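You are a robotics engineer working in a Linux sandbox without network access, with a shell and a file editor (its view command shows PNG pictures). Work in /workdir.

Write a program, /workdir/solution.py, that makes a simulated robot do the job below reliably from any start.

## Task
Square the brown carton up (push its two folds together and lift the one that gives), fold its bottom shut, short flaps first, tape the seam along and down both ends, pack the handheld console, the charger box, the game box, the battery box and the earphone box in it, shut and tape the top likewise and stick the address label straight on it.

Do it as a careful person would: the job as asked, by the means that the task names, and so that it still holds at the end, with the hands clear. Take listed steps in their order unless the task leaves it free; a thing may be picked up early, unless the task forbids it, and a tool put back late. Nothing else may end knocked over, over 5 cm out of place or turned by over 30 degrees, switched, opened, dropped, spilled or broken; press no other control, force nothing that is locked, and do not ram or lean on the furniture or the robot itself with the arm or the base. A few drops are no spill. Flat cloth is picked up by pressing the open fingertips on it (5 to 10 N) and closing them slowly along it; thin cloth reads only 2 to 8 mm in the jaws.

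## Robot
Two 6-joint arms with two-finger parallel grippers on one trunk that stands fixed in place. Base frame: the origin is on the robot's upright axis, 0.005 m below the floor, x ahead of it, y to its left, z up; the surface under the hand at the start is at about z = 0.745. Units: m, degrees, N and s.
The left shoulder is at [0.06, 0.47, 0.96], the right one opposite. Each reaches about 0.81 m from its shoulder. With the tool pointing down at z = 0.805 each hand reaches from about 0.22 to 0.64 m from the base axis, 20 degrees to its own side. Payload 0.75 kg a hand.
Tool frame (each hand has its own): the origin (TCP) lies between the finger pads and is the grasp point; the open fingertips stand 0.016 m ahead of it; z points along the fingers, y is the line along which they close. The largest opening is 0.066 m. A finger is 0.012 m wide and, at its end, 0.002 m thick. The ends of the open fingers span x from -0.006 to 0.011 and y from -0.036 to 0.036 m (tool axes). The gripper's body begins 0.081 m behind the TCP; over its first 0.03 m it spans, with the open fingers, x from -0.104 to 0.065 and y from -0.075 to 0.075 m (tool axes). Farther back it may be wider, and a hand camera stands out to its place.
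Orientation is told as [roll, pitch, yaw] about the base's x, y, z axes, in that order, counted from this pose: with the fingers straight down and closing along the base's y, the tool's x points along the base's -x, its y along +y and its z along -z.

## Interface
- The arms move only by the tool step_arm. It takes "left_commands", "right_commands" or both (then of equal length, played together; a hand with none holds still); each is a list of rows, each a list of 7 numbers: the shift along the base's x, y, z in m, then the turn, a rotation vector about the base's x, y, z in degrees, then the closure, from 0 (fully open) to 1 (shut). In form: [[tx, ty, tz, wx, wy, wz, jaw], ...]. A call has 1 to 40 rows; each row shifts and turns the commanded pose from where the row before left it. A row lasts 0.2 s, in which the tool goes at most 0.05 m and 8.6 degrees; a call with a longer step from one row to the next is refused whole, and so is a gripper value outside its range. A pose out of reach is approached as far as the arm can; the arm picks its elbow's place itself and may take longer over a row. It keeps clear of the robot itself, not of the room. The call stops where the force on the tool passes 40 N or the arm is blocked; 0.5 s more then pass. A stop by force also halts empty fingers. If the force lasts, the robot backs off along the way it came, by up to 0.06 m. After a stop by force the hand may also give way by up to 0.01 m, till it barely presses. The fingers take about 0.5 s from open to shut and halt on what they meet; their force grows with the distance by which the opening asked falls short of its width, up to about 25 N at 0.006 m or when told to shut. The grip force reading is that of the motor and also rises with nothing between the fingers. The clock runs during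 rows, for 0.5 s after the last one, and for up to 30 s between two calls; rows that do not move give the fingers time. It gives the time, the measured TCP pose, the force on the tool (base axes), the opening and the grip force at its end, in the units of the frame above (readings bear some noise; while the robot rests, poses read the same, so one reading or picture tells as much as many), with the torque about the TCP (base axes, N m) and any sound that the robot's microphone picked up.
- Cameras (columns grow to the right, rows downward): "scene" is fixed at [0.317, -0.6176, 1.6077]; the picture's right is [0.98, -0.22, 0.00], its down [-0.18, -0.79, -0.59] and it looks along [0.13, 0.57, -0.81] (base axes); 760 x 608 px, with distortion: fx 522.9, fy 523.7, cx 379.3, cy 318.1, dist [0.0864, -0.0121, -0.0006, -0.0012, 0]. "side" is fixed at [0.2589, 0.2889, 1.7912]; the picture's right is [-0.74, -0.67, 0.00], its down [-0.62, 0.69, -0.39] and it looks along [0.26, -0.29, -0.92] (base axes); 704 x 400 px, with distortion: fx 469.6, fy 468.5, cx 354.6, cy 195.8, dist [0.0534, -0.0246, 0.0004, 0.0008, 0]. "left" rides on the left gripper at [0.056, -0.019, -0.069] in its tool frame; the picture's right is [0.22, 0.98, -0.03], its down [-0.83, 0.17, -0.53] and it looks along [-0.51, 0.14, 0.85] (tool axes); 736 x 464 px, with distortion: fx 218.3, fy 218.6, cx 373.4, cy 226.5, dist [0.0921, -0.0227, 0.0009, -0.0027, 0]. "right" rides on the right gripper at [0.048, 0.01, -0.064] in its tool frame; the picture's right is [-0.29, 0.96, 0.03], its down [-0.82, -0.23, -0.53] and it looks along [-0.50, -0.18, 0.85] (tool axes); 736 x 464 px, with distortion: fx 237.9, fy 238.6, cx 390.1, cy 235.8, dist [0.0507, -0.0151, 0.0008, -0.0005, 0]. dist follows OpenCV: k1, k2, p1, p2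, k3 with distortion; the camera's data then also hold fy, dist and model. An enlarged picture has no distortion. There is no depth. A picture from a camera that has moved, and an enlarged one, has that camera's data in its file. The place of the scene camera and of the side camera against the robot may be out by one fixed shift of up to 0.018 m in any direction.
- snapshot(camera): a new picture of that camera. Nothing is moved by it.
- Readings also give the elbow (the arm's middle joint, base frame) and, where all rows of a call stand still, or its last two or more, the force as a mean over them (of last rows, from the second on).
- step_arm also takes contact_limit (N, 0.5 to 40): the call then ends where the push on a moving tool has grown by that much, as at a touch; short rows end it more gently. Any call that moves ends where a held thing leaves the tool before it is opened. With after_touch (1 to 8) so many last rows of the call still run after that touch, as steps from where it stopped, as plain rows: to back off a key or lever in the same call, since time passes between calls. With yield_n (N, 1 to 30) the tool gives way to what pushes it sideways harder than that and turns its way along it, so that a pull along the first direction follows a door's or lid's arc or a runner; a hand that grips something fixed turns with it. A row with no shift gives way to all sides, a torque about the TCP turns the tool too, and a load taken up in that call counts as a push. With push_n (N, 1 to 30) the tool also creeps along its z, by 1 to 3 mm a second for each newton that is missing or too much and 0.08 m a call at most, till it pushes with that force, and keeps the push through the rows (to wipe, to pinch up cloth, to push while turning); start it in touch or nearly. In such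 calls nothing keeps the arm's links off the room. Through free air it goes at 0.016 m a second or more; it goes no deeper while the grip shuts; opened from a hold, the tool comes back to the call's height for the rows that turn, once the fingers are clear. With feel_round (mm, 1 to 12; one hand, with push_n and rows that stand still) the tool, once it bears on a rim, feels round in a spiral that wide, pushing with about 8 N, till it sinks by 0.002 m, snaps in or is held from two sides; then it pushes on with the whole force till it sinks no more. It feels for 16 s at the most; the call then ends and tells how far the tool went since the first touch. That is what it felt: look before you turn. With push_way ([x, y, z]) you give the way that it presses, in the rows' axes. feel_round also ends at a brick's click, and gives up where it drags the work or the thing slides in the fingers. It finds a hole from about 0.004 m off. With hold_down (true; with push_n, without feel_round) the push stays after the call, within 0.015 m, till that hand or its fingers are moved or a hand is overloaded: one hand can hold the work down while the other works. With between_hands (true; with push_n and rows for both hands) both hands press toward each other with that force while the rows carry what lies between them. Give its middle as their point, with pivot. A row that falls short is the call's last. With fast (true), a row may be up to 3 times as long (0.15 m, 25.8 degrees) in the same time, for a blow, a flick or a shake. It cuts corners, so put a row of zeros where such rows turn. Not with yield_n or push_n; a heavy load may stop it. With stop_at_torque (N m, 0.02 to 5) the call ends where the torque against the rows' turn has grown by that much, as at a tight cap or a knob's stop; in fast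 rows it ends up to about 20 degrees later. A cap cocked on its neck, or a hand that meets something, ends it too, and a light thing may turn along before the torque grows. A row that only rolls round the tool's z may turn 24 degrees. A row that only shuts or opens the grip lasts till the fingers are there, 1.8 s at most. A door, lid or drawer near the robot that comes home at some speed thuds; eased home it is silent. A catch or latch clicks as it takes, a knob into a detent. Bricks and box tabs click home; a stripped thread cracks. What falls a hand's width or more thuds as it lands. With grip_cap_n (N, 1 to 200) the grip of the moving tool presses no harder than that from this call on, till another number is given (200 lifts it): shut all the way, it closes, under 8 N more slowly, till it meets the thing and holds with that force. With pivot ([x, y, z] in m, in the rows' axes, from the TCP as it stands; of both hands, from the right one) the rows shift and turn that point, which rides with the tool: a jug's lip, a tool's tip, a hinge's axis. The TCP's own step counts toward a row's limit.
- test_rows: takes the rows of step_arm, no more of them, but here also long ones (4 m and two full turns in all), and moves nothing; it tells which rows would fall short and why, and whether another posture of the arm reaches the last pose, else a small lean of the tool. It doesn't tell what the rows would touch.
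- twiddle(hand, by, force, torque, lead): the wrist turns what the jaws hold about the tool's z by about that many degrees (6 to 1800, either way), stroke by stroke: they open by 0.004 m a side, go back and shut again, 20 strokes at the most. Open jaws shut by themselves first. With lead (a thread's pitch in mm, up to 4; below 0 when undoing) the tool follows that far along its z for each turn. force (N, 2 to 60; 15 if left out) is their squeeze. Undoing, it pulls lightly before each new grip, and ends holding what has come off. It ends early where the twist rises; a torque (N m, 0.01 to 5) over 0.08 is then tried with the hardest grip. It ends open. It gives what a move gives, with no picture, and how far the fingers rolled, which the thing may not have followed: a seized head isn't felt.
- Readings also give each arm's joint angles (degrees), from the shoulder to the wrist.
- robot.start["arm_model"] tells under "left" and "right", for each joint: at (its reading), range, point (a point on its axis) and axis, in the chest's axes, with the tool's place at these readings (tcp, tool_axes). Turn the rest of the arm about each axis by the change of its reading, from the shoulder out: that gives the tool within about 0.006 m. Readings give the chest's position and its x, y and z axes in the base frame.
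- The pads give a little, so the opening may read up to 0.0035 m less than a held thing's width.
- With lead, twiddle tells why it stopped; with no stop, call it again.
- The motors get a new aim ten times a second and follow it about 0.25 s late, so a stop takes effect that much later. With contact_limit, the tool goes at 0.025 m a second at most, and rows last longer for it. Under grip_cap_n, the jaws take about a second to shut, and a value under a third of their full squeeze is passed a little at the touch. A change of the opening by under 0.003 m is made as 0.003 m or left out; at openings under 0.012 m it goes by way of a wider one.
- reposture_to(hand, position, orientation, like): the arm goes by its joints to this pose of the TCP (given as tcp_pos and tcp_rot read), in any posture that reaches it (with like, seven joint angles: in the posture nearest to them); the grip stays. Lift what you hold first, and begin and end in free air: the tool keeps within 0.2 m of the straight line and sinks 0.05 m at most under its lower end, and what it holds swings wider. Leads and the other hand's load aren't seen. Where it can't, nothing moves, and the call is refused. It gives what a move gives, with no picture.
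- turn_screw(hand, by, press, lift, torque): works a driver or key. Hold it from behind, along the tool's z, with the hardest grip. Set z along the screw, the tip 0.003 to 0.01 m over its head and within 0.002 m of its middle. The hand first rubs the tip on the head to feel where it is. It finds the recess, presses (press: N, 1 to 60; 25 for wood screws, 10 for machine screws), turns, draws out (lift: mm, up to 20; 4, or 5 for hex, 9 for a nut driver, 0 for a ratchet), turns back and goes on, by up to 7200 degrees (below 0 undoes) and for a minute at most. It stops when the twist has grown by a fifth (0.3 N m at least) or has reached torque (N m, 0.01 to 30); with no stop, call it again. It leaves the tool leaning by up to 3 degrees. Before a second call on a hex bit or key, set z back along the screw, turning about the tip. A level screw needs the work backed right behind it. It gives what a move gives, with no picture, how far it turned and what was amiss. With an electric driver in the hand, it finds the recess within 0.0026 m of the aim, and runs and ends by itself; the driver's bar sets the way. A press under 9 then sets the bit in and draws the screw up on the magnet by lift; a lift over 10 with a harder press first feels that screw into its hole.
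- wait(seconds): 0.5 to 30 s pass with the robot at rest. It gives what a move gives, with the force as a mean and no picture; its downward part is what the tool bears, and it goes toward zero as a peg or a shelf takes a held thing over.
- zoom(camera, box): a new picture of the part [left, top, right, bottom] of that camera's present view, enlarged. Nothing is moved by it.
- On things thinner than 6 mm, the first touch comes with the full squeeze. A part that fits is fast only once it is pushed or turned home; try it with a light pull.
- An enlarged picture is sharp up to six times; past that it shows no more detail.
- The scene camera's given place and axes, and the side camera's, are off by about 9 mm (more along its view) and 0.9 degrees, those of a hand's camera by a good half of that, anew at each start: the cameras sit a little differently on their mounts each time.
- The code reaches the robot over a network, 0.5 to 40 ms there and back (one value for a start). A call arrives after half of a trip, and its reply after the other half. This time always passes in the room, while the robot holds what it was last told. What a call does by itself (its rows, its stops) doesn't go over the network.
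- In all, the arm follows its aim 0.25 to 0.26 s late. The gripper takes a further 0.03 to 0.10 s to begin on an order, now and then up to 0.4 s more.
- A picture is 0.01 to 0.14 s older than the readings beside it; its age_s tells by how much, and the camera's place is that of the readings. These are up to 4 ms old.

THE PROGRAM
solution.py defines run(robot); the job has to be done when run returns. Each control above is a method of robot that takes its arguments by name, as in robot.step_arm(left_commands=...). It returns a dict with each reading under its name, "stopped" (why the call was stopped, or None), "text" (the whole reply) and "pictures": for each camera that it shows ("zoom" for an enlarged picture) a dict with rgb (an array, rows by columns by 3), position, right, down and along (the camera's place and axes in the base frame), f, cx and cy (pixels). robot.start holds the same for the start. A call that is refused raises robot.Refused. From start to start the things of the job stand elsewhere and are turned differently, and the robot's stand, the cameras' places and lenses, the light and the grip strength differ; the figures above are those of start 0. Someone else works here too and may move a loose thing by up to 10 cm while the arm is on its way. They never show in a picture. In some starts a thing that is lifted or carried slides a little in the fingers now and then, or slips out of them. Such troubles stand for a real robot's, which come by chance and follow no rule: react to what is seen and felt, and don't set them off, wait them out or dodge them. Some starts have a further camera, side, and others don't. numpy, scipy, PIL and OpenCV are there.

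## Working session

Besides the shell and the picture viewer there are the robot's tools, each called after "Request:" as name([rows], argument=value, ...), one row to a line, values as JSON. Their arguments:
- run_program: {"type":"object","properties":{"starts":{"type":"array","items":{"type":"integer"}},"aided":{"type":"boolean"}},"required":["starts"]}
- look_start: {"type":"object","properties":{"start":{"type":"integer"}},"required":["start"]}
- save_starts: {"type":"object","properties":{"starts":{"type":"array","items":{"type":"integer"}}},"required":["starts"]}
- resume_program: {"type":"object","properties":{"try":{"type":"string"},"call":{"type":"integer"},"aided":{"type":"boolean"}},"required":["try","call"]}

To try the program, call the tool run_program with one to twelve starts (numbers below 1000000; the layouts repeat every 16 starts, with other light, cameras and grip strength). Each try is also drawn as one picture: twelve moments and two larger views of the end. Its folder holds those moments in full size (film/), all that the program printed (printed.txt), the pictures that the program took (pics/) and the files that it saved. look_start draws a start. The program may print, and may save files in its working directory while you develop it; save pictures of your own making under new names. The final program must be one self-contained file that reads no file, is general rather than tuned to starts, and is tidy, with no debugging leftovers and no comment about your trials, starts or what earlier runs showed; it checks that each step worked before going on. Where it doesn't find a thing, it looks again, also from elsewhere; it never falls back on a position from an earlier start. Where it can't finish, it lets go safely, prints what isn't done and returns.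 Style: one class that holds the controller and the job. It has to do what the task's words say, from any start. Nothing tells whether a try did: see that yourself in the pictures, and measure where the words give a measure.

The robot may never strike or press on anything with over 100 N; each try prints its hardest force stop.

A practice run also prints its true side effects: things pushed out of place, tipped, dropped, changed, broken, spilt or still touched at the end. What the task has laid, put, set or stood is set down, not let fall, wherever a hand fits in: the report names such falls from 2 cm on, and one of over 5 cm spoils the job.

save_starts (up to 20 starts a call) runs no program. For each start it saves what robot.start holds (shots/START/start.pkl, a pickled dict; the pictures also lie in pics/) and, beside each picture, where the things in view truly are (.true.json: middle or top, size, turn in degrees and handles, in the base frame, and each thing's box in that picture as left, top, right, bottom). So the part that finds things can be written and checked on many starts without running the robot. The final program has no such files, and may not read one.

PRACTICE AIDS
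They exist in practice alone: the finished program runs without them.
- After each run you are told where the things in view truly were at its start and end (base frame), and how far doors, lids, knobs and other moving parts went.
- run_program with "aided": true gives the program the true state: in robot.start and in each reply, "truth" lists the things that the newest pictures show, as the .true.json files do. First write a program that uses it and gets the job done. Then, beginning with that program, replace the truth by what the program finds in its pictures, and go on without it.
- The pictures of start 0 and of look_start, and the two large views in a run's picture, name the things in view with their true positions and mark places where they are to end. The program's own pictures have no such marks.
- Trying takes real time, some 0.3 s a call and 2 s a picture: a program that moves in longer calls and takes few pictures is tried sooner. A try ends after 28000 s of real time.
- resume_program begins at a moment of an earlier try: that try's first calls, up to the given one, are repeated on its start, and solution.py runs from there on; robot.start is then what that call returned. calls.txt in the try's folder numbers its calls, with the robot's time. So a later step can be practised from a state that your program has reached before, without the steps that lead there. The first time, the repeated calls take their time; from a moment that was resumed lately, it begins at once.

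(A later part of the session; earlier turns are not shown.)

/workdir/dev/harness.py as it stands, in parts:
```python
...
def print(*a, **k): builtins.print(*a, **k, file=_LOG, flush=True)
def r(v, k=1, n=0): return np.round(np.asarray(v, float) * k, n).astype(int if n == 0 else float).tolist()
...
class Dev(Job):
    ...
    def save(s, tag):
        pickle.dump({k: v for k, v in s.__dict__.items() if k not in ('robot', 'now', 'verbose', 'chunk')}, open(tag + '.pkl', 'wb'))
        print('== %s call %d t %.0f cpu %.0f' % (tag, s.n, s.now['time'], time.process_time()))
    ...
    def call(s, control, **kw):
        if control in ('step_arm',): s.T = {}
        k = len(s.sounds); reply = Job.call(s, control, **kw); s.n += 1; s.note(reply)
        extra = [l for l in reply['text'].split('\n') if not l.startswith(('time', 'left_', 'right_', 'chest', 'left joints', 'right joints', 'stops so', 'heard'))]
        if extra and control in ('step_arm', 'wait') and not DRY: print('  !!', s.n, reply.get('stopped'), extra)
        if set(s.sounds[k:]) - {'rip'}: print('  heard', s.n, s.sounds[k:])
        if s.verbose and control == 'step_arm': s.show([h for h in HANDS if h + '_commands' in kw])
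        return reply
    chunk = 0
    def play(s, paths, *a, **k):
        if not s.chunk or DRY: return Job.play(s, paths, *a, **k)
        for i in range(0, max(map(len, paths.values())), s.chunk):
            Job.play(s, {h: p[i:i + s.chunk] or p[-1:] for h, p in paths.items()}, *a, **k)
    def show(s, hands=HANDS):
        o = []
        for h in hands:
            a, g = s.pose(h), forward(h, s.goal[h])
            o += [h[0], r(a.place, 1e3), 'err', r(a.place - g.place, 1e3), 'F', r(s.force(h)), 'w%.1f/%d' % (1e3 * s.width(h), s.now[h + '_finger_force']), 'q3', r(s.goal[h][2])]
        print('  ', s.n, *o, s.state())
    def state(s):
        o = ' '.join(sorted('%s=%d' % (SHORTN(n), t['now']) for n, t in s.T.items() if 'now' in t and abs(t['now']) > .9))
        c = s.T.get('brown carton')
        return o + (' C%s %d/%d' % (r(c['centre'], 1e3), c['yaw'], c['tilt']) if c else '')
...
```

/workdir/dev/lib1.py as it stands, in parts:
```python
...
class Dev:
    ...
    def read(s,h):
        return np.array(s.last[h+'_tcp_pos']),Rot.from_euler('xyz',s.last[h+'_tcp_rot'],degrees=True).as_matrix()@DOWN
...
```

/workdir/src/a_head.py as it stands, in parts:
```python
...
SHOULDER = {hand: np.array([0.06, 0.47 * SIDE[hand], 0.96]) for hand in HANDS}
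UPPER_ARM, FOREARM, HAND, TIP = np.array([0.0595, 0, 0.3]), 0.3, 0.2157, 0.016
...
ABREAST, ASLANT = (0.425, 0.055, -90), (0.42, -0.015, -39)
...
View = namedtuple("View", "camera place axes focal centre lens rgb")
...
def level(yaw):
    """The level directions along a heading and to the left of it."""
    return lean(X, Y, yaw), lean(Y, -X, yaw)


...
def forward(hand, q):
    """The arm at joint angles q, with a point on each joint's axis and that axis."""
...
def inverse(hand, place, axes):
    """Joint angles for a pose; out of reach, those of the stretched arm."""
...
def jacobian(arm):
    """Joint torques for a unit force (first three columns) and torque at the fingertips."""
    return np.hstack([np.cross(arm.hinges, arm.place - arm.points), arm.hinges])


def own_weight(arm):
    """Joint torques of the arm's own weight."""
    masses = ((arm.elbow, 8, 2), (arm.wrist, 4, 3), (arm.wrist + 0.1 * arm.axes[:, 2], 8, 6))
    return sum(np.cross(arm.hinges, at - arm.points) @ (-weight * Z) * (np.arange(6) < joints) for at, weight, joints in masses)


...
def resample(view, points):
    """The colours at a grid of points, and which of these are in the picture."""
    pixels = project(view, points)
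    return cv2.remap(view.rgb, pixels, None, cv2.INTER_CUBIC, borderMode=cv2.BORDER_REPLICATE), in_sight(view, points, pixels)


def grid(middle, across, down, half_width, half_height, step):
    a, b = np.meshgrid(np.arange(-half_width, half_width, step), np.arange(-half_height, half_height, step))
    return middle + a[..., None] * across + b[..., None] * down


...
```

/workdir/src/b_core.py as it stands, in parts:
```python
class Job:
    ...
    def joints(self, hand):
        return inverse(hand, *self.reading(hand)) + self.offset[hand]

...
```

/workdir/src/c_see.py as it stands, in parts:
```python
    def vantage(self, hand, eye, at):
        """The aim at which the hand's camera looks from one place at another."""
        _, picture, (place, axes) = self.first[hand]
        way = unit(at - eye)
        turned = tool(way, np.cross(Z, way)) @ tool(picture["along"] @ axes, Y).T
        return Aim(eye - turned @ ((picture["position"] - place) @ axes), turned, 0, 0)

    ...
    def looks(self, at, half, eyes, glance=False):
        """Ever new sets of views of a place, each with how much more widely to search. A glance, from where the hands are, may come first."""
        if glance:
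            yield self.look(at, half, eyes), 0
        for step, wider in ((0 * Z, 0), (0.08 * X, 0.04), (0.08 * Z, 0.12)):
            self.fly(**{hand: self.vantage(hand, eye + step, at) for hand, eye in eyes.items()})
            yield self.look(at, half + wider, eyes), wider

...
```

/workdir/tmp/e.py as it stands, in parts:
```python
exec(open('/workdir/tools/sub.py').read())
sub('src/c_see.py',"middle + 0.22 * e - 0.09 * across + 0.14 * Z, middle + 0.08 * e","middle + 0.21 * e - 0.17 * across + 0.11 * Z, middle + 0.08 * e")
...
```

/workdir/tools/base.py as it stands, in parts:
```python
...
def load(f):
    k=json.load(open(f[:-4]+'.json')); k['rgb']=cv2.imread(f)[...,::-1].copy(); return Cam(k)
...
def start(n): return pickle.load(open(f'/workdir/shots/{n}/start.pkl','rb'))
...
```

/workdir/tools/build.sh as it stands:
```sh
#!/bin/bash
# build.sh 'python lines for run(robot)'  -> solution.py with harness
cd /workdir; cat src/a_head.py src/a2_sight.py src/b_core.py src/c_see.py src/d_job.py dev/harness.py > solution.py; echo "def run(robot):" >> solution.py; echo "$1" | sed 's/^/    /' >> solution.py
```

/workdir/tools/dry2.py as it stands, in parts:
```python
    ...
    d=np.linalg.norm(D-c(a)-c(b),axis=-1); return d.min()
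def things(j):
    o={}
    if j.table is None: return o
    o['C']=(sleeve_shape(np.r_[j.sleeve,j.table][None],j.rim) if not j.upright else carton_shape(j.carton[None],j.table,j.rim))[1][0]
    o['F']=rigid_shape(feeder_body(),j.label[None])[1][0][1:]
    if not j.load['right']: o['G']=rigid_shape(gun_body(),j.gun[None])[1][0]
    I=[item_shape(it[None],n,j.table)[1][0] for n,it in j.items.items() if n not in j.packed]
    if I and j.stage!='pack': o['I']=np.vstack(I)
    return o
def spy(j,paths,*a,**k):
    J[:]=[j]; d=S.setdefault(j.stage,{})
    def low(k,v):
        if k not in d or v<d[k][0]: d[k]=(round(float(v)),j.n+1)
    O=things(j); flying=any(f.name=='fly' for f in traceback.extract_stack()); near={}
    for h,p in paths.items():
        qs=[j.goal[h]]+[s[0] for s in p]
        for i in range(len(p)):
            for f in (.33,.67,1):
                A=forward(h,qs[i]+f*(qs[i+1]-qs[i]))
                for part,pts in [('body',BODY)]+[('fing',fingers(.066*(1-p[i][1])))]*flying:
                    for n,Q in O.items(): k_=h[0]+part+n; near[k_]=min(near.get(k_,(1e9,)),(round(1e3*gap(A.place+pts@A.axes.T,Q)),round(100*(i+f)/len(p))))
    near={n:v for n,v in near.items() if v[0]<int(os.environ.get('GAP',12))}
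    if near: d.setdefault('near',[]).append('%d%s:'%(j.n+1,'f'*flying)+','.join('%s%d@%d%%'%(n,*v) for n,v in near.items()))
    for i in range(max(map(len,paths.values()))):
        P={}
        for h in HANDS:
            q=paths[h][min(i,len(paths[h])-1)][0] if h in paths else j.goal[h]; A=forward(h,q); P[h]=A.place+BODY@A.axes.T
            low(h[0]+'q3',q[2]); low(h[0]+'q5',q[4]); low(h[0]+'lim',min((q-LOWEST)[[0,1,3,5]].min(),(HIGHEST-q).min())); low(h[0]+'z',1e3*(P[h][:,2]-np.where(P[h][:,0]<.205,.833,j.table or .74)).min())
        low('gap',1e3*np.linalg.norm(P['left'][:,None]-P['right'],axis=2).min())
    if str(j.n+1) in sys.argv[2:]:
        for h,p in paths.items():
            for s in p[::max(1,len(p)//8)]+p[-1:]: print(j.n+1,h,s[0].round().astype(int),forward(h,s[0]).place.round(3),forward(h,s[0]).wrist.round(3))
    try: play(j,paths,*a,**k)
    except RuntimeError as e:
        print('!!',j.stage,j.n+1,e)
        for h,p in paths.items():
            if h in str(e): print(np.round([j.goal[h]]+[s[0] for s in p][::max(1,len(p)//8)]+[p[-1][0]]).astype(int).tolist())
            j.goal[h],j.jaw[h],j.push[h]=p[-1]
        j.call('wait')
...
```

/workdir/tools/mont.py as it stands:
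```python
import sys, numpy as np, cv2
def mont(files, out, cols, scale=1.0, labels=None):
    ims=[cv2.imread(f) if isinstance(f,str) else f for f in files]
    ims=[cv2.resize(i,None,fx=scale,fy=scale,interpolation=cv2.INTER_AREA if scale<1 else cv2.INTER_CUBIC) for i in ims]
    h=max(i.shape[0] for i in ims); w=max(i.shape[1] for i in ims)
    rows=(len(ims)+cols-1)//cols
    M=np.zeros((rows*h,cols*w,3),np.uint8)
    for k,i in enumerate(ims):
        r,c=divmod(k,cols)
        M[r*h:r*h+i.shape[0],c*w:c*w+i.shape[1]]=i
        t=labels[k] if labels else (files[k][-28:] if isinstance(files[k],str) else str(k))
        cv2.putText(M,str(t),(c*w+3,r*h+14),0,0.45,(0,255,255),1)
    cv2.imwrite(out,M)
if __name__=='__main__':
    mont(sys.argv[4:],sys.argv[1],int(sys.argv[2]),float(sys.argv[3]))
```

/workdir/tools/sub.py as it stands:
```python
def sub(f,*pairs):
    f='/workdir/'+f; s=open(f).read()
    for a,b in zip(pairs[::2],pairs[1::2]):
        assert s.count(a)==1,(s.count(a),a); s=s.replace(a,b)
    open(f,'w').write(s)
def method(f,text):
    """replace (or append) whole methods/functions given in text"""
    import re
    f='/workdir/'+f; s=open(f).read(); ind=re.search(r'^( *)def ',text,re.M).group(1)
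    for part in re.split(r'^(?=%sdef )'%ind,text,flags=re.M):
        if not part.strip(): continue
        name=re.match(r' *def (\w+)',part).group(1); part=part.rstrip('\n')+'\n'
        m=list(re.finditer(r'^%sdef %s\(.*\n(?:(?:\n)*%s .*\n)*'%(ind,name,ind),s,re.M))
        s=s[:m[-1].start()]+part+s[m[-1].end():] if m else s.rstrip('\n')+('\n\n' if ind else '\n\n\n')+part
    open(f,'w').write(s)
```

View /workdir/runs/084_start13/film.png

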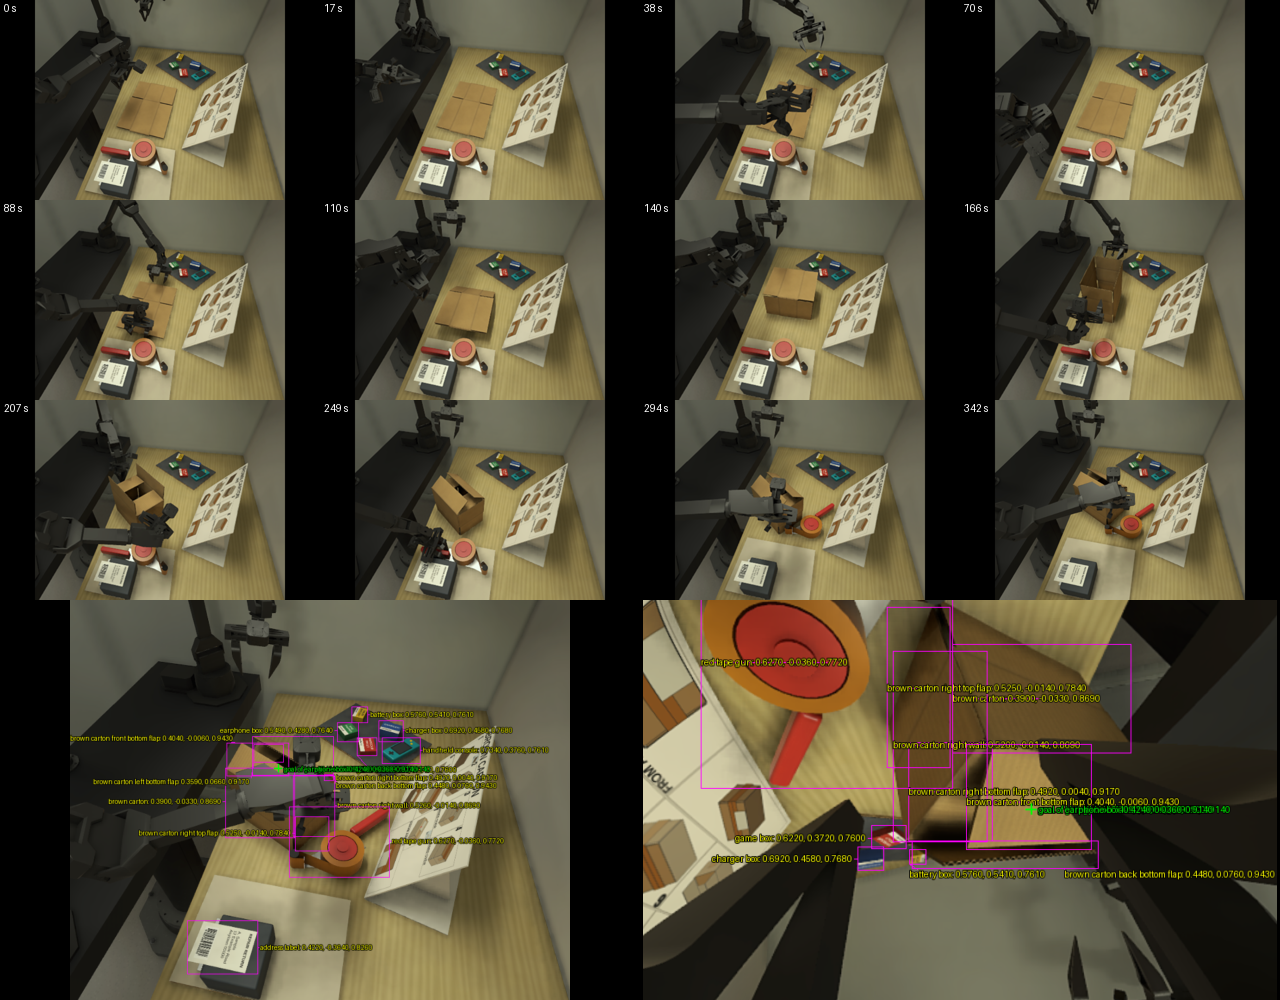

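```bash
cd /workdir && for s in 0 2 6; do grep -A4 "^  held" runs/084_start$s/log.txt | grep -v "^--" | awk 'NR%5==4||NR%5==0||NR%5==1' | sed 's/  */ /g; s/, /,/g; s/ l .* r / r /; s/box.*//' | cut -c1-230| head -6; done; sed -n 163,167p runs/084_start13/calls.txt | cut -c1-400; cat runs/084_start13/printed.txt | head
```

```text
 held ([-5,3,2],[0.6,0.9,0.1]) true-seen ([1,12,1],[0.1,-0.6,1.4]) [0.2]
 175 r [641,-170,963] err [-4,5,0] F [4,-3,1] w21.7/24 q3 64 roller [126,-8,-58] slip [0,0,2] 
 176 r [639,-169,1017] err [-5,5,-2] F [3,-3,-1] w21.7/25 q3 59 roller [125,-6,-5] slip [0,0,3] 
 held ([-5,3,3],[0.8,1.0,2.0]) true-seen ([2,10,-1],[-0.0,0.1,-1.0]) [0.24]
 229 r [646,-160,967] err [-1,3,1] F [15,-1,1] w22.0/24 q3 61 roller [126,1,-56] slip [0,1,2] 
 230 r [644,-160,1021] err [-3,4,0] F [6,-3,-2] w22.2/25 q3 56 roller [125,-1,-3] slip [0,1,2] 
 held ([0,1,0],[-0.0,-0.3,-0.0]) true-seen ([1,1,6],[-0.1,0.5,-0.0]) [0.31]
 163 r [648,-167,971] err [1,1,0] F [6,-5,1] w22.0/32 q3 64 roller [125,0,-53] slip [0,1,2] 
 164 r [644,-166,1029] err [-2,2,2] F [3,-2,0] w22.0/31 q3 60 roller [121,-2,8] slip [0,1,3] 
 held ([0,1,0],[-0.8,-0.9,-0.1]) true-seen ([1,2,7],[-0.1,0.3,0.3]) [0.33]
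 217 r [647,-160,972] err [-1,0,1] F [6,-5,0] w22.0/32 q3 62 roller [126,0,-55] slip [0,1,3] 
 218 r [646,-159,1026] err [-2,1,-2] F [7,-3,-1] w22.4/31 q3 57 roller [125,-3,-2] slip [0,0,3] 
 held ([3,0,1],[-0.3,1.5,-0.5]) true-seen ([-1,-1,1],[-0.1,0.4,-0.0]) [0.33]
 163 r [645,-171,951] err [-1,1,-12] F [10,-3,-1] w22.3/33 q3 63 roller [126,-4,-68] slip [0,0,4] 
 164 r [645,-170,1016] err [-2,2,-3] F [6,-3,-1] w22.3/33 q3 58 roller [126,-1,-5] slip [0,1,5] 
163 269.7 s step_arm
164 271.7 s step_arm
165 272.9 s step_arm
166 272.9 s zoom
167 272.9 s zoom
```

```bash
cd /workdir && ls runs/084_start13/pics | grep -E "^16" | tr '\n' ' '; python3 tools/mont.py tmp/v.png 2 0.8 runs/084_start13/pics/16[67]*.png
```

```text
164_left.json 164_left.png 165_right.json 165_right.png 166_zoom.json 166_zoom.png 167_zoom.json 167_zoom.png 169_right.json 169_right.png 
```

View /workdir/tmp/v.png

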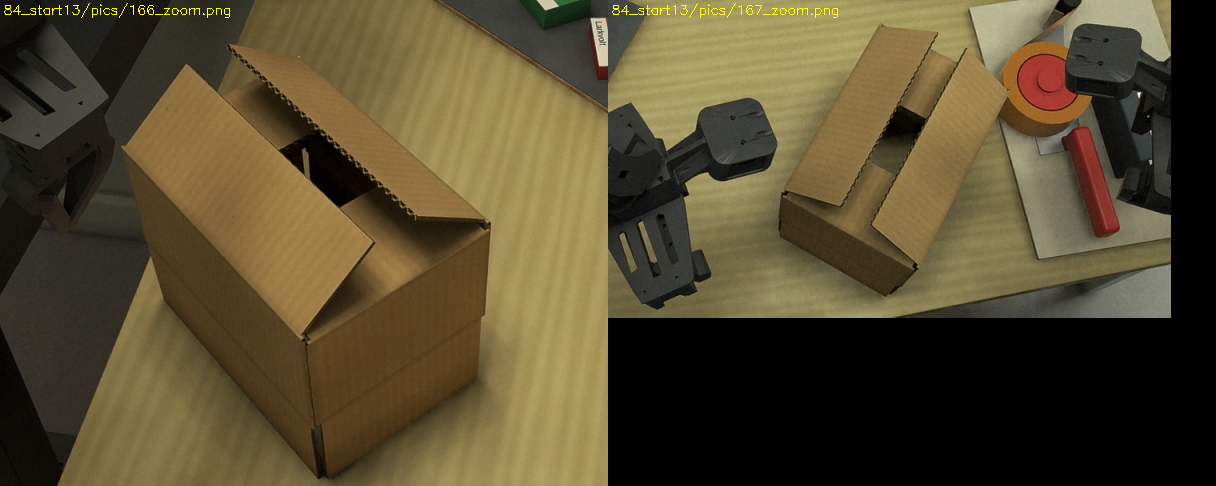

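```bash
cd /workdir && cat > tmp/ed.py <<'EOF'
exec(open('/workdir/tools/sub.py').read())
sub('dev/harness.py',"""'q3', r(s.goal[h][2])]
""","""'q3', r(s.goal[h][2])]
            if s.deep and h == 'right':
                c = s.command[h]; o += ['\\n      q', r(s.joints(h)), 'cmd-q', r(inverse(h, c[0] + TIP * c[1][:, 2], c[1]) + s.offset[h] - s.joints(h), 1, 1), 'tau', r(jacobian(a) @ np.r_[s.now[h + '_wrist_force'], s.now[h + '_moment']], -1, 1), 'own', r(own_weight(a)[1:5], -1, 1)]
""","    chunk = 0\n","    chunk = 0; deep = False\n","'verbose', 'chunk')","'verbose', 'chunk', 'deep')")
EOF
python3 tmp/ed.py; tools/build.sh "class E(Aided):
    def roll_tape(s):
        middle, e, across = s.on_table(s.carton, s.rim + 0.006)
        astride = middle - 0.05 * e
        s.fly(Aim(astride + 0.08 * Z, facing(e, 35), 0), s.rolling(0.14, -0.05, -45)); s.deep=True; s.show(['right'])
        s.move([Aim(astride + 0.02 * Z), Aim(astride, push=-14 * Z), Aim(push=6 * e - 14 * Z)], speed=0.06); s.save('wall')
        pace = dict(speed=0.04, spin=20); s.chunk=2
        try:
            s.move(right=[s.rolling(0.125, -0.052, -45), s.rolling(0.125, -0.052, -45, -7 * e)], **pace)
            s.move(right=s.rolling(0.125, 0.004, -45, -7 * e), **pace)
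        finally:
            s.peek(s.pose('right').place, .22, s.fixed); s.shoot('left'); s.shoot('right')
        1/0
    def return_gun(s,t): pass
s=E(robot,'084_start13/tape1'); drive(s,[('tape1',s.tape)],None,None,['tape1'])"
```

```text
(no output)
```

Request:
resume_program(try="084_start13", call=141, aided=true)

```text
start 13: the program ran to its end; ended at 273 s after 30 calls; force stops 0; side effects: pk gun is still touched; pk carton back bottom is still touched; pk carton front bottom is still touched; picture: runs/085_start13/film.png
truly, at the start (base frame, m): brown carton middle [0.473, 0.128, 0.744], turned -93.0 degrees; handheld console middle [0.734, 0.376, 0.761], turned 48.0 degrees; brown carton inside top [0.428, 0.131, 0.821], turned -93.0 degrees; charger box middle [0.692, 0.458, 0.768], turned -12.0 degrees; game box middle [0.622, 0.372, 0.76], turned -76.0 degrees; battery box middle [0.576, 0.541, 0.761], turned -99.0 degrees; earphone box middle [0.549, 0.428, 0.764], turned -52.0 degrees; address label middle [0.422, -0.364, 0.826], turned -88.0 degrees; brown carton back bottom flap middle [0.376, -0.017, 0.754], turned to 0.0 degrees (shut 90.0, open 0.0); brown carton right bottom flap middle [0.379, -0.052, 0.747], turned to -0.0 degrees (shut 90.0, open 0.0); brown carton back wall middle [0.465, -0.021, 0.754], turned to 178.0 degrees (shut 90.0, open 0.0); brown carton right wall middle [0.463, -0.057, 0.747], turned to 2.0 degrees (shut 90.0, open 0.0); brown carton front bottom flap middle [0.384, 0.133, 0.744], turned to 0.0 degrees (shut 90.0, open 0.0); brown carton left bottom flap middle [0.39, 0.168, 0.751], turned to 0.0 degrees (shut 90.0, open 0.0); brown carton back top flap middle [0.554, -0.026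, 0.754], turned to 0.0 degrees (shut 90.0, open 0.0); brown carton left wall middle [0.474, 0.163, 0.751], turned to 2.0 degrees (shut 90.0, open 0.0)
truly, at the end (base frame, m): brown carton middle [0.379, -0.074, 0.869], turned -37.0 degrees; handheld console middle [0.734, 0.376, 0.761], turned 48.0 degrees; brown carton inside top [0.426, -0.013, 0.914], turned -37.0 degrees; charger box middle [0.692, 0.458, 0.768], turned -12.0 degrees; game box middle [0.622, 0.372, 0.76], turned -76.0 degrees; battery box middle [0.576, 0.541, 0.761], turned -99.0 degrees; earphone box middle [0.549, 0.428, 0.764], turned -52.0 degrees; address label middle [0.422, -0.364, 0.826], turned -88.0 degrees; brown carton left bottom flap middle [0.368, 0.031, 0.916], turned to 89.6 degrees (shut 90.0, open 0.0); brown carton front bottom flap middle [0.402, -0.044, 0.922], turned to 87.5 degrees (shut 90.0, open 0.0); red tape gun middle [0.635, -0.169, 0.931], turned 147.0 degrees; brown carton back bottom flap middle [0.45, 0.017, 0.922], turned to 87.5 degrees (shut 90.0, open 0.0); brown carton left wall middle [0.338, 0.055, 0.869], turned to 89.4 degrees (shut 90.0, open 0.0); brown carton back wall middle [0.474, 0.047, 0.869], turned to 90.6 degrees (shut 90.0, open 0.0); brown carton right bottom flap middle [0.485, -0.058, 0.916], turned to 89.6 degrees (shut 90.0, open 0.0); brown carton left top flap middle [0.338, 0.055, 0.784], turned to 0.0 degrees (shut 90.0, open 0.0)
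truly, parts that move: brown carton back bottom flap turns from 90 (shut) to 0 (open) degrees: 0 at the start, -2.5 to 90.3 on the way, 87.5 at the end; brown carton right bottom flap turns from 90 (shut) to 0 (open) degrees: -0 at the start, -0 to 140.8 on the way, 89.6 at the end; brown carton back wall turns from 90 (shut) to 0 (open) degrees: 178 at the start, 45 to 178 on the way, 90.6 at the end; brown carton right wall turns from 90 (shut) to 0 (open) degrees: 2 at the start, 2 to 135 on the way, 89.5 at the end; brown carton front bottom flap turns from 90 (shut) to 0 (open) degrees: 0 at the start, 0 to 90.3 on the way, 87.5 at the end; brown carton left bottom flap turns from 90 (shut) to 0 (open) degrees: 0 at the start, 0 to 141.1 on the way, 89.6 at the end; brown carton back top flap turns from 90 (shut) to 0 (open) degrees: 0 at the start, 0 to 0 on the way, 0 at the end; brown carton left wall turns from 90 (shut) to 0 (open) degrees: 2 at the start, 2 to 89.7 on the way, 89.4 at the end
```

```bash
cd /workdir && R=$(ls -d runs/* | tail -1); awk '/held/,0' $R/log.txt | grep -v File | sed 's/  */ /g; s/, /,/g; s/box.*//' | cut -c1-230; python3 tools/mont.py tmp/v.png 2 0.8 $(ls $R/pics/*.png | tail -4)
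```

```text
 held ([0,1,1],[0.3,-0.7,-0.4]) true-seen ([-4,1,-2],[-0.1,0.4,-0.3]) [0.33]
 161 l [386,18,1003] err [2,1,2] F [1,-1,0] w65.7/0 q3 83 r [662,-178,968] err [1,-2,0] F [1,0,0] w21.9/22 q3 58 roller [143,5,-48] slip [0,1,0] 
 161 r [662,-178,968] err [1,-2,0] F [1,0,0] w21.9/22 q3 58 
 q [10,48,58,77,60,-50] cmd-q [-0.1,-1.2,-1.1,1.2,0.2,0.0] tau [-2.9,-1.9,-3.3,1.5,-2.4,0.2] own [-9.1,-3.8,0.6,0.1] roller [143,5,-48] slip [0,1,0] 
 162 l [383,16,924] err [0,-1,4] F [-2,1,16] w64.2/0 q3 92 roller [143,5,-48] slip [0,1,0] 
== wall call 162 t 268 cpu 2
 163 r [651,-169,940] err [2,-2,-26] F [12,2,-7] w21.9/21 q3 63 
 q [11,48,62,78,58,-52] cmd-q [0.4,-6.4,-0.0,1.4,-0.2,0.1] tau [5.1,-7.2,0.2,0.8,5.3,0.3] own [-9.0,-3.7,0.6,0.2] roller [125,0,-71] slip [0,0,0] 
 164 r [649,-165,956] err [0,1,-10] F [9,-3,-2] w22.6/21 q3 62 
 q [11,48,61,80,60,-51] cmd-q [1.2,-2.3,-0.3,1.6,0.6,1.9] tau [1.4,-2.6,-2.4,2.0,-0.1,0.7] own [-9.0,-3.7,0.6,0.2] roller [126,4,-63] slip [0,1,5] 
 165 r [649,-165,962] err [0,2,-20] F [16,0,-4] w23.0/21 q3 61 
 q [11,48,60,79,61,-48] cmd-q [1.2,-6.0,-0.5,1.1,0.5,1.6] tau [4.3,-7.0,-1.7,1.8,3.8,0.5] own [-9.0,-3.8,0.7,0.1] roller [126,0,-57] slip [0,0,6] 
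 166 r [649,-164,966] err [0,3,-32] F [19,0,-7] w23.0/22 q3 59 
 q [11,47,59,77,61,-46] cmd-q [1.1,-7.0,-0.6,1.3,0.6,2.1] tau [5.4,-8.9,-2.4,2.3,4.5,0.6] own [-9.0,-3.8,0.7,0.1] roller [126,2,-53] slip [0,1,6] 
 !! 167 stopped in row 2 (right hand): the arm was blocked; the commanded pose is now the measured one ['stopped in row 2 (right hand): the arm was blocked; the commanded pose is now the measured one']
 167 r [649,-164,967] err [0,2,-47] F [-6,-2,4] w23.4/22 q3 58 
 q [11,47,58,75,61,-43] cmd-q [1.0,-7.9,-1.2,1.9,0.9,2.3] tau [-1.3,-2.0,-2.4,1.0,-1.3,0.1] own [-9.0,-3.8,0.7,0.1] roller [126,-3,-53] slip [0,0,7] 
RuntimeError: the arms were stopped: stopped in row 2 (right hand): the arm was blocked; the commanded pose is now the measured one

 171 l [383,16,927] err [0,-1,6] F [-3,1,2] w65.0/0 q3 92 r [649,-164,967] err [0,0,0] F [-10,-2,-2] w23.4/22 q3 58 
 q [11,47,58,75,61,-43] cmd-q [0.0,-1.1,-0.4,0.7,0.0,-0.0] tau [-1.3,-2.0,-2.4,1.0,-1.3,0.1] own [-9.0,-3.8,0.7,0.1] roller [128,-1,-55] slip [0,1,8] 
```

View /workdir/tmp/v.png

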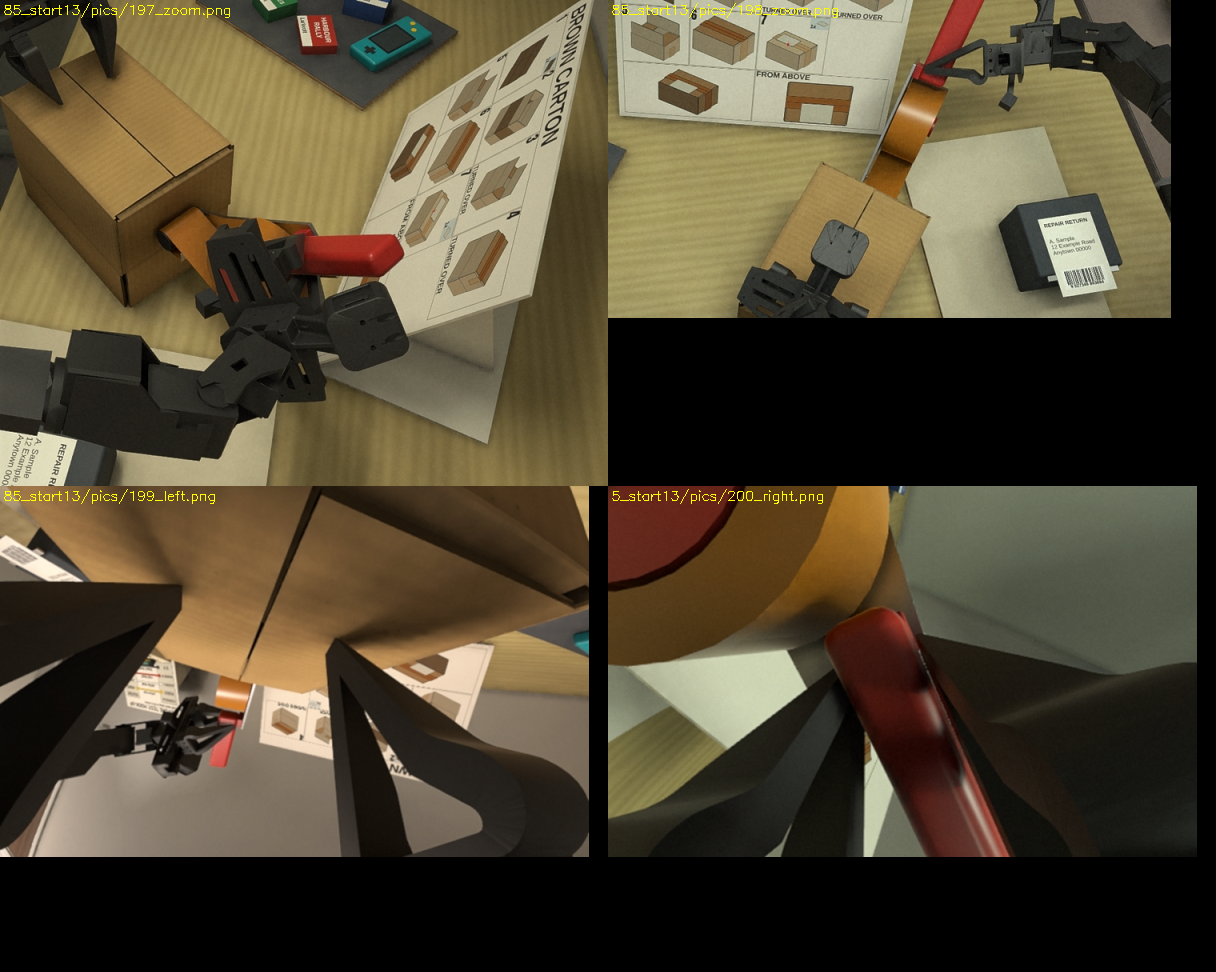

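```bash
cd /workdir && tools/build.sh "s=Aided(robot,'085_start13/wall')
middle, e, across = s.on_table(s.carton)
def T():
    a=s.pose('right'); return (own_weight(a)-jacobian(a)[:,:3]@(4.5*Z))[1]
def at(d,h):
    A=s.rolling(0.15,h,-45); return A._replace(place=A.place-d*across)
def go(d,h,tag):
    try: s.move(right=at(d,h),speed=.04)
    except RuntimeError as x: print('  stop')
    c=s.command['right']; print(tag,'t%.0f'%s.now['time'],d,h,'T %.1f'%T(),'q',r(s.joints('right')[1:3]),'cmd-q',r((inverse('right',c[0]+TIP*c[1][:,2],c[1])+s.offset['right']-s.joints('right'))[1:3],1,1),'F',r(s.now['right_wrist_force']))
go(.12,-.05,'in')
for d in (.12,.09,.06,.04,.02,0):
    go(d,-.05,'dn'); go(d,-.02,'UP')
go(0,-.05,'dn'); s.call('wait',seconds=30); s.call('wait',seconds=30)
go(.12,-.05,'in')
for d in (.12,.09,.06,.04,.02,0):
    go(d,-.05,'dn'); go(d,-.02,'UP')"; head -3 runs/085_start13/calls.txt; tail -1 runs/085_start13/calls.txt
```

```text
1 2.8 s step_arm
2 5.3 s step_arm
3 5.3 s snapshot
171 273.4 s snapshot
```

Request:
resume_program(try="085_start13", call=162)

```text
start 13: the program ran to its end; ended at 373 s after 29 calls; force stops 0; side effects: pk gun is still touched; pk carton back bottom is still touched; pk carton front bottom is still touched; picture: runs/086_start13/film.png
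truly, at the start (base frame, m): brown carton middle [0.473, 0.128, 0.744], turned -93.0 degrees; handheld console middle [0.734, 0.376, 0.761], turned 48.0 degrees; brown carton inside top [0.428, 0.131, 0.821], turned -93.0 degrees; charger box middle [0.692, 0.458, 0.768], turned -12.0 degrees; game box middle [0.622, 0.372, 0.76], turned -76.0 degrees; battery box middle [0.576, 0.541, 0.761], turned -99.0 degrees; earphone box middle [0.549, 0.428, 0.764], turned -52.0 degrees; address label middle [0.422, -0.364, 0.826], turned -88.0 degrees; brown carton back bottom flap middle [0.376, -0.017, 0.754], turned to 0.0 degrees (shut 90.0, open 0.0); brown carton right bottom flap middle [0.379, -0.052, 0.747], turned to -0.0 degrees (shut 90.0, open 0.0); brown carton back wall middle [0.465, -0.021, 0.754], turned to 178.0 degrees (shut 90.0, open 0.0); brown carton right wall middle [0.463, -0.057, 0.747], turned to 2.0 degrees (shut 90.0, open 0.0); brown carton front bottom flap middle [0.384, 0.133, 0.744], turned to 0.0 degrees (shut 90.0, open 0.0); brown carton left bottom flap middle [0.39, 0.168, 0.751], turned to 0.0 degrees (shut 90.0, open 0.0); brown carton back top flap middle [0.554, -0.026, 0.754], turned to 0.0 degrees (shut 90.0, open 0.0); brown carton left wall middle [0.474, 0.163, 0.751], turned to 2.0 degrees (shut 90.0, open 0.0)
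truly, at the end (base frame, m): brown carton middle [0.379, -0.075, 0.869], turned -37.0 degrees; handheld console middle [0.734, 0.376, 0.761], turned 48.0 degrees; brown carton inside top [0.426, -0.014, 0.914], turned -37.0 degrees; charger box middle [0.692, 0.458, 0.768], turned -12.0 degrees; game box middle [0.622, 0.372, 0.76], turned -76.0 degrees; battery box middle [0.576, 0.541, 0.761], turned -99.0 degrees; earphone box middle [0.549, 0.428, 0.764], turned -52.0 degrees; address label middle [0.422, -0.364, 0.826], turned -88.0 degrees; brown carton left bottom flap middle [0.368, 0.03, 0.916], turned to 89.4 degrees (shut 90.0, open 0.0); brown carton front bottom flap middle [0.402, -0.044, 0.924], turned to 84.2 degrees (shut 90.0, open 0.0); red tape gun middle [0.659, -0.182, 0.96], turned 142.0 degrees; brown carton back bottom flap middle [0.451, 0.016, 0.924], turned to 84.2 degrees (shut 90.0, open 0.0); brown carton left wall middle [0.338, 0.054, 0.869], turned to 89.3 degrees (shut 90.0, open 0.0); brown carton back wall middle [0.474, 0.047, 0.869], turned to 90.7 degrees (shut 90.0, open 0.0); brown carton right bottom flap middle [0.485, -0.058, 0.916], turned to 89.4 degrees (shut 90.0, open 0.0); brown carton left top flap middle [0.338, 0.054, 0.784], turned to 0.0 degrees (shut 90.0, open 0.0)
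truly, parts that move: brown carton back bottom flap turns from 90 (shut) to 0 (open) degrees: 0 at the start, 0 to 90.3 on the way, 84.2 at the end; brown carton right bottom flap turns from 90 (shut) to 0 (open) degrees: -0 at the start, -0 to 90 on the way, 89.4 at the end; brown carton back wall turns from 90 (shut) to 0 (open) degrees: 178 at the start, 90.5 to 178 on the way, 90.7 at the end; brown carton right wall turns from 90 (shut) to 0 (open) degrees: 2 at the start, 2 to 89.5 on the way, 89.5 at the end; brown carton front bottom flap turns from 90 (shut) to 0 (open) degrees: 0 at the start, 0 to 90.3 on the way, 84.2 at the end; brown carton left bottom flap turns from 90 (shut) to 0 (open) degrees: 0 at the start, 0 to 90 on the way, 89.4 at the end; brown carton back top flap turns from 90 (shut) to 0 (open) degrees: 0 at the start, 0 to 0 on the way, 0 at the end; brown carton left wall turns from 90 (shut) to 0 (open) degrees: 2 at the start, 2 to 89.5 on the way, 89.3 at the end
```

```bash
cd /workdir && R=$(ls -d runs/* | tail -1); cut -c1-200 $R/log.txt
```

```text
  !! 163 stopped in row 6 (right hand): the arm was blocked; the commanded pose is now the measured one ['stopped in row 6 (right hand): the arm was blocked; the commanded pose is now the measured one
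  stop
in t270 0.12 -0.05 T 11.6 q [48, 67] cmd-q [-1.0, -0.4] F [-10, -2, -4]
dn t273 0.12 -0.05 T 10.1 q [33, 84] cmd-q [-3.3, 0.8] F [11, 1, -8]
UP t274 0.12 -0.02 T 10.0 q [30, 83] cmd-q [-3.2, -0.2] F [0, 1, -9]
dn t276 0.09 -0.05 T 10.6 q [36, 78] cmd-q [-0.5, 0.1] F [-10, -2, -3]
UP t277 0.09 -0.02 T 10.5 q [34, 76] cmd-q [-3.6, -0.0] F [1, 0, -9]
dn t279 0.06 -0.05 T 11.0 q [39, 72] cmd-q [-0.2, -0.6] F [-12, -2, -3]
UP t280 0.06 -0.02 T 11.0 q [38, 69] cmd-q [-3.8, 0.1] F [2, 0, -10]
dn t282 0.04 -0.05 T 11.4 q [42, 67] cmd-q [-0.5, -0.5] F [-13, -1, -4]
UP t283 0.04 -0.02 T 11.4 q [41, 64] cmd-q [-3.9, 0.2] F [1, 1, -8]
dn t285 0.02 -0.05 T 11.7 q [45, 61] cmd-q [-0.7, -0.2] F [-13, -3, -3]
UP t286 0.02 -0.02 T 11.7 q [44, 58] cmd-q [-3.8, -0.2] F [2, 0, -9]
dn t288 0 -0.05 T 12.1 q [49, 53] cmd-q [-1.0, 0.3] F [-14, -3, -4]
UP t289 0 -0.02 T 12.1 q [49, 51] cmd-q [-5.6, -0.2] F [9, 1, -12]
dn t290 0 -0.05 T 12.1 q [49, 54] cmd-q [-1.1, 0.6] F [3, 1, -1]
  !! 179 stopped in row 5 (right hand): the arm was blocked; the commanded pose is now the measured one ['stopped in row 5 (right hand): the arm was blocked; the commanded pose is now the measured one
  stop
in t353 0.12 -0.05 T 11.8 q [49, 62] cmd-q [-1.1, -0.4] F [-12, -2, -3]
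  !! 180 stopped in row 5 (right hand): the arm was blocked; the commanded pose is now the measured one ['stopped in row 5 (right hand): the arm was blocked; the commanded pose is now the measured one
  stop
dn t354 0.12 -0.05 T 11.4 q [49, 69] cmd-q [-1.0, -0.4] F [-10, -1, -3]
UP t358 0.12 -0.02 T 10.0 q [30, 82] cmd-q [-3.4, 1.0] F [12, 1, -6]
dn t360 0.09 -0.05 T 10.5 q [36, 79] cmd-q [-0.4, -0.6] F [-11, -2, -3]
UP t361 0.09 -0.02 T 10.5 q [34, 76] cmd-q [-3.6, -0.0] F [1, 0, -8]
dn t363 0.06 -0.05 T 11.1 q [39, 72] cmd-q [-0.5, -0.2] F [-11, -1, -3]
UP t364 0.06 -0.02 T 11.0 q [38, 69] cmd-q [-3.8, -0.1] F [0, 0, -9]
dn t366 0.04 -0.05 T 11.4 q [42, 67] cmd-q [-0.5, -0.4] F [-11, -2, -3]
UP t367 0.04 -0.02 T 11.4 q [41, 64] cmd-q [-3.9, -0.0] F [2, 1, -8]
dn t369 0.02 -0.05 T 11.7 q [45, 61] cmd-q [-0.7, -0.3] F [-13, -2, -3]
UP t370 0.02 -0.02 T 11.7 q [44, 57] cmd-q [-4.3, 0.6] F [1, 1, -10]
dn t372 0 -0.05 T 12.1 q [49, 54] cmd-q [-0.9, -0.0] F [-15, -2, -3]
UP t373 0 -0.02 T 12.1 q [49, 50] cmd-q [-5.3, 0.6] F [5, 2, -10]
```

```bash
cd /workdir
cat > tmp/ed.py <<'EOF'
exec(open('/workdir/tools/sub.py').read())
sub('tools/dry2.py',"""    near={n:v for n,v in near.items() if v[0]<int(os.environ.get('GAP',12))}
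""","""    near={n:v for n,v in near.items() if v[0]<int(os.environ.get('GAP',12)) and not (n.endswith('C') and j.stage[:4] in('shor','pack','spla','long','slid') and not os.environ.get('ALL'))}
    for h,p in paths.items():
        qs=[j.goal[h]]+[s[0] for s in p]; Ts=[(shoulder(j,h,s[0],s[2]),round(100*(i+1)/len(p))) for i,s in enumerate(p) if s[0][1]<qs[i][1]-.02]
        if Ts and max(Ts)[0]>float(os.environ.get('T',10.4)): near[h[0]+'T']=(10*max(Ts)[0],max(Ts)[1])
""","def things(j):","def shoulder(j,h,q,push):\n    a=forward(h,q); return (own_weight(a)-jacobian(a)[:,:3]@(push+j.load[h]*Z))[1]\ndef things(j):")
EOF
python3 tmp/ed.py; tools/build.sh "s=Aided(robot); drive(s,chain(s),None,None,())"; for s in 13 3; do echo "--- $s"; python3 tools/dry2.py $s | cut -c1-460; done
cat > tmp/x4.py <<'EOF'
exec(open('/workdir/tools/looks.py').read()); import json
for s in range(16):
    T={t['name']:t for f in glob.glob(f'/workdir/shots/{s}/pics/*.true.json') for t in json.load(open(f))['things']}
    t=T['address label']; yaw=t['yaw']+90; a,b=level(yaw); L=np.array(t['centre']); gun=L+.059*a+.118*b; board=L+.065*a+.058*b; roll=gun+.037*a+.009*b
    print(s,'gun',r(gun[:2],1e3),yaw,'roll',r(roll[:2],1e3),'board edge',r((board+.12*b-.17*a)[:2],1e3),r((board+.12*b+.17*a)[:2],1e3))
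EOF
python3 tmp/x4.py
```

```text
--- 13
table rq3=44@1
open 10:rT117@100% 11:rT110@56% lz=46@12 rq3=51@12
square 17f:lfingC9@91% lz=-1@17 gap=48@19
stand lq3=43@27 lz=35@24
short1 gap=43@36
slide1 
long1 gap=29@45
tape1 60:rT115@25% 61:rT117@100% 62:rT115@3% 68f:lfingC0@2% 73:rT118@100% 74:rT117@11% 76:rT116@10% 78:rT106@17% 79f:lfingC9@7% rq5=18@52 gap=41@67
flip 94:rbodyG7@74% lq5=18@100 lz=35@97
splay gap=43@105
items 
pack lq3=44@189 llim=8@174
short2 gap=43@198
slide3 
long2 rq5=20@206 gap=29@207
tape2 222:rT119@25% 223:rT117@100% 224:rT116@3% 230f:lfingC0@2% 235:rT118@100% 236:rT118@11% 238:rT116@10% 240:rT109@17% 241f:lfingC9@7% rq5=19@228 rz=36@237 gap=39@229
label lq3=45@259 rq5=20@280 rz=11@260 gap=41@261
tidy 
t 738
--- 3
table 
open 13:rT117@100% lz=46@15 rq3=51@15 gap=65@7
square 20f:lfingC9@91% lz=5@20 gap=48@22
stand lq3=42@30 lz=30@27
short1 gap=43@39
slide1 
long1 gap=29@48
tape1 72:rT115@25% 73:rT117@100% 74:rT115@3% 80f:lfingC0@2% 85:rT118@100% 86:rT117@11% 88:rT116@10% 90:rT106@17% 91f:lfingC9@7% lq3=51@80 rz=47@96 gap=41@79
flip lq5=19@112 lz=41@109
splay gap=43@117
items 
pack lq3=43@204 llim=8@191
short2 gap=43@216
slide3 
long2 rq5=21@224 gap=29@225
tape2 232:rbodyF11@100% 233:rbodyF11@6% 240:rT118@25% 241:rT117@100% 242:rT117@3% 248f:lfingC0@2% 253:rT118@100% 254:rT118@11% 256:rT116@10% 258:rT109@17% 259f:lfingC9@7% 262:rbodyF11@100% 263:rbodyF11@8% rq5=20@246 rz=5@263 gap=39@247
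label lq3=44@276 rlim=4@280 rz=26@280 gap=31@278
tidy 
t 782
0 gun [394, -319] -11.0 roll [432, -318] board edge [245, -229] [579, -294]
1 gun [479, -290] -6.0 roll [517, -285] board edge [322, -213] [660, -249]
2 gun [417, -314] -13.0 roll [455, -314] board edge [271, -219] [602, -295]
3 gun [377, -261] -14.0 roll [415, -261] board edge [232, -163] [562, -245]
4 gun [443, -356] -16.0 roll [481, -357] board edge [302, -253] [629, -347]
5 gun [473, -273] 2.0 roll [510, -263] board edge [307, -219] [647, -207]
6 gun [505, -228] 7.0 roll [541, -214] board edge [335, -188] [673, -147]
7 gun [408, -276] -2.0 roll [445, -268] board edge [246, -210] [586, -222]
8 gun [483, -235] 5.0 roll [520, -223] board edge [315, -190] [654, -160]
9 gun [451, -259] -1.0 roll [488, -251] board edge [288, -196] [628, -202]
10 gun [460, -258] 4.0 roll [496, -247] board edge [292, -210] [631, -186]
11 gun [402, -244] -2.0 roll [439, -236] board edge [240, -178] [580, -190]
12 gun [428, -211] 18.0 roll [460, -191] board edge [253, -204] [576, -99]
13 gun [477, -244] 2.0 roll [514, -234] board edge [311, -190] [651, -178]
14 gun [421, -260] -11.0 roll [459, -259] board edge [272, -170] [606, -235]
15 gun [463, -227] 5.0 roll [500, -215] board edge [295, -182] [634, -152]
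```

```bash
cd /workdir && cat > tmp/x5.py <<'EOF'
exec(open('/workdir/tools/looks.py').read()); import json
ims=[]
for s in map(int,sys.argv[1:]):
    st=pickle.load(open(f'/workdir/shots/{s}/start.pkl','rb')); p=st['pictures']['scene']
    v=View('scene',np.array(p['position']),np.column_stack([p['right'],p['down'],p['along']]),(p['f'],p['fy']),(p['cx'],p['cy']),p['dist'],p['rgb'])
    im=resample(v,grid(np.array([.48,.08,.743]),-Y,-X,.6,.36,.0027))[0][...,::-1].copy()
    px=lambda q:(int((.68-q[1])/.0027),int((.84-q[0])/.0027))
    for spot,c in ((ABREAST,(0,255,0)),(ASLANT,(255,255,0)),((.37,-.025,-35),(0,0,255))):
        e,l=level(spot[2]); cv2.polylines(im,[np.array([px(np.array(spot)+a*.112*e+b*.077*l) for a,b in((1,1),(1,-1),(-1,-1),(-1,1))])],True,c)
    T={t['name']:t for f in glob.glob(f'/workdir/shots/{s}/pics/*.true.json') for t in json.load(open(f))['things']}
    t=T['address label']; a,b=level(t['yaw']+90); L=np.array(t['centre'])-.141*a; cv2.line(im,px(L-.2*b),px(L+b),(255,0,255))
    cv2.putText(im,str(s),(30,30),0,.8,(255,255,255),2); ims.append(im)
mont(ims,'/workdir/tmp/v.png',3,1)
EOF
python3 tmp/x5.py 1 2 4 6 12 11
```

```text
Traceback (most recent call last):
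  File "/workdir/tmp/x5.py", line 6, in <module>
    im=resample(v,grid(np.array([.48,.08,.743]),-Y,-X,.6,.36,.0027))[0][...,::-1].copy()
       ~~~~~~~~^^^^^^^^^^^^^^^^^^^^^^^^^^^^^^^^^^^^^^^^^^^^^^^^^^^^^
  File "<string>", line 189, in resample
cv2.error: OpenCV(4.12.0) /io/opencv/modules/imgproc/src/imgwarp.cpp:1821: error: (-215:Assertion failed) ((map1.type() == CV_32FC2 || map1.type() == CV_16SC2) && map2.empty()) || (map1.type() == CV_32FC1 && map2.type() == CV_32FC1) in function 'remap'
```

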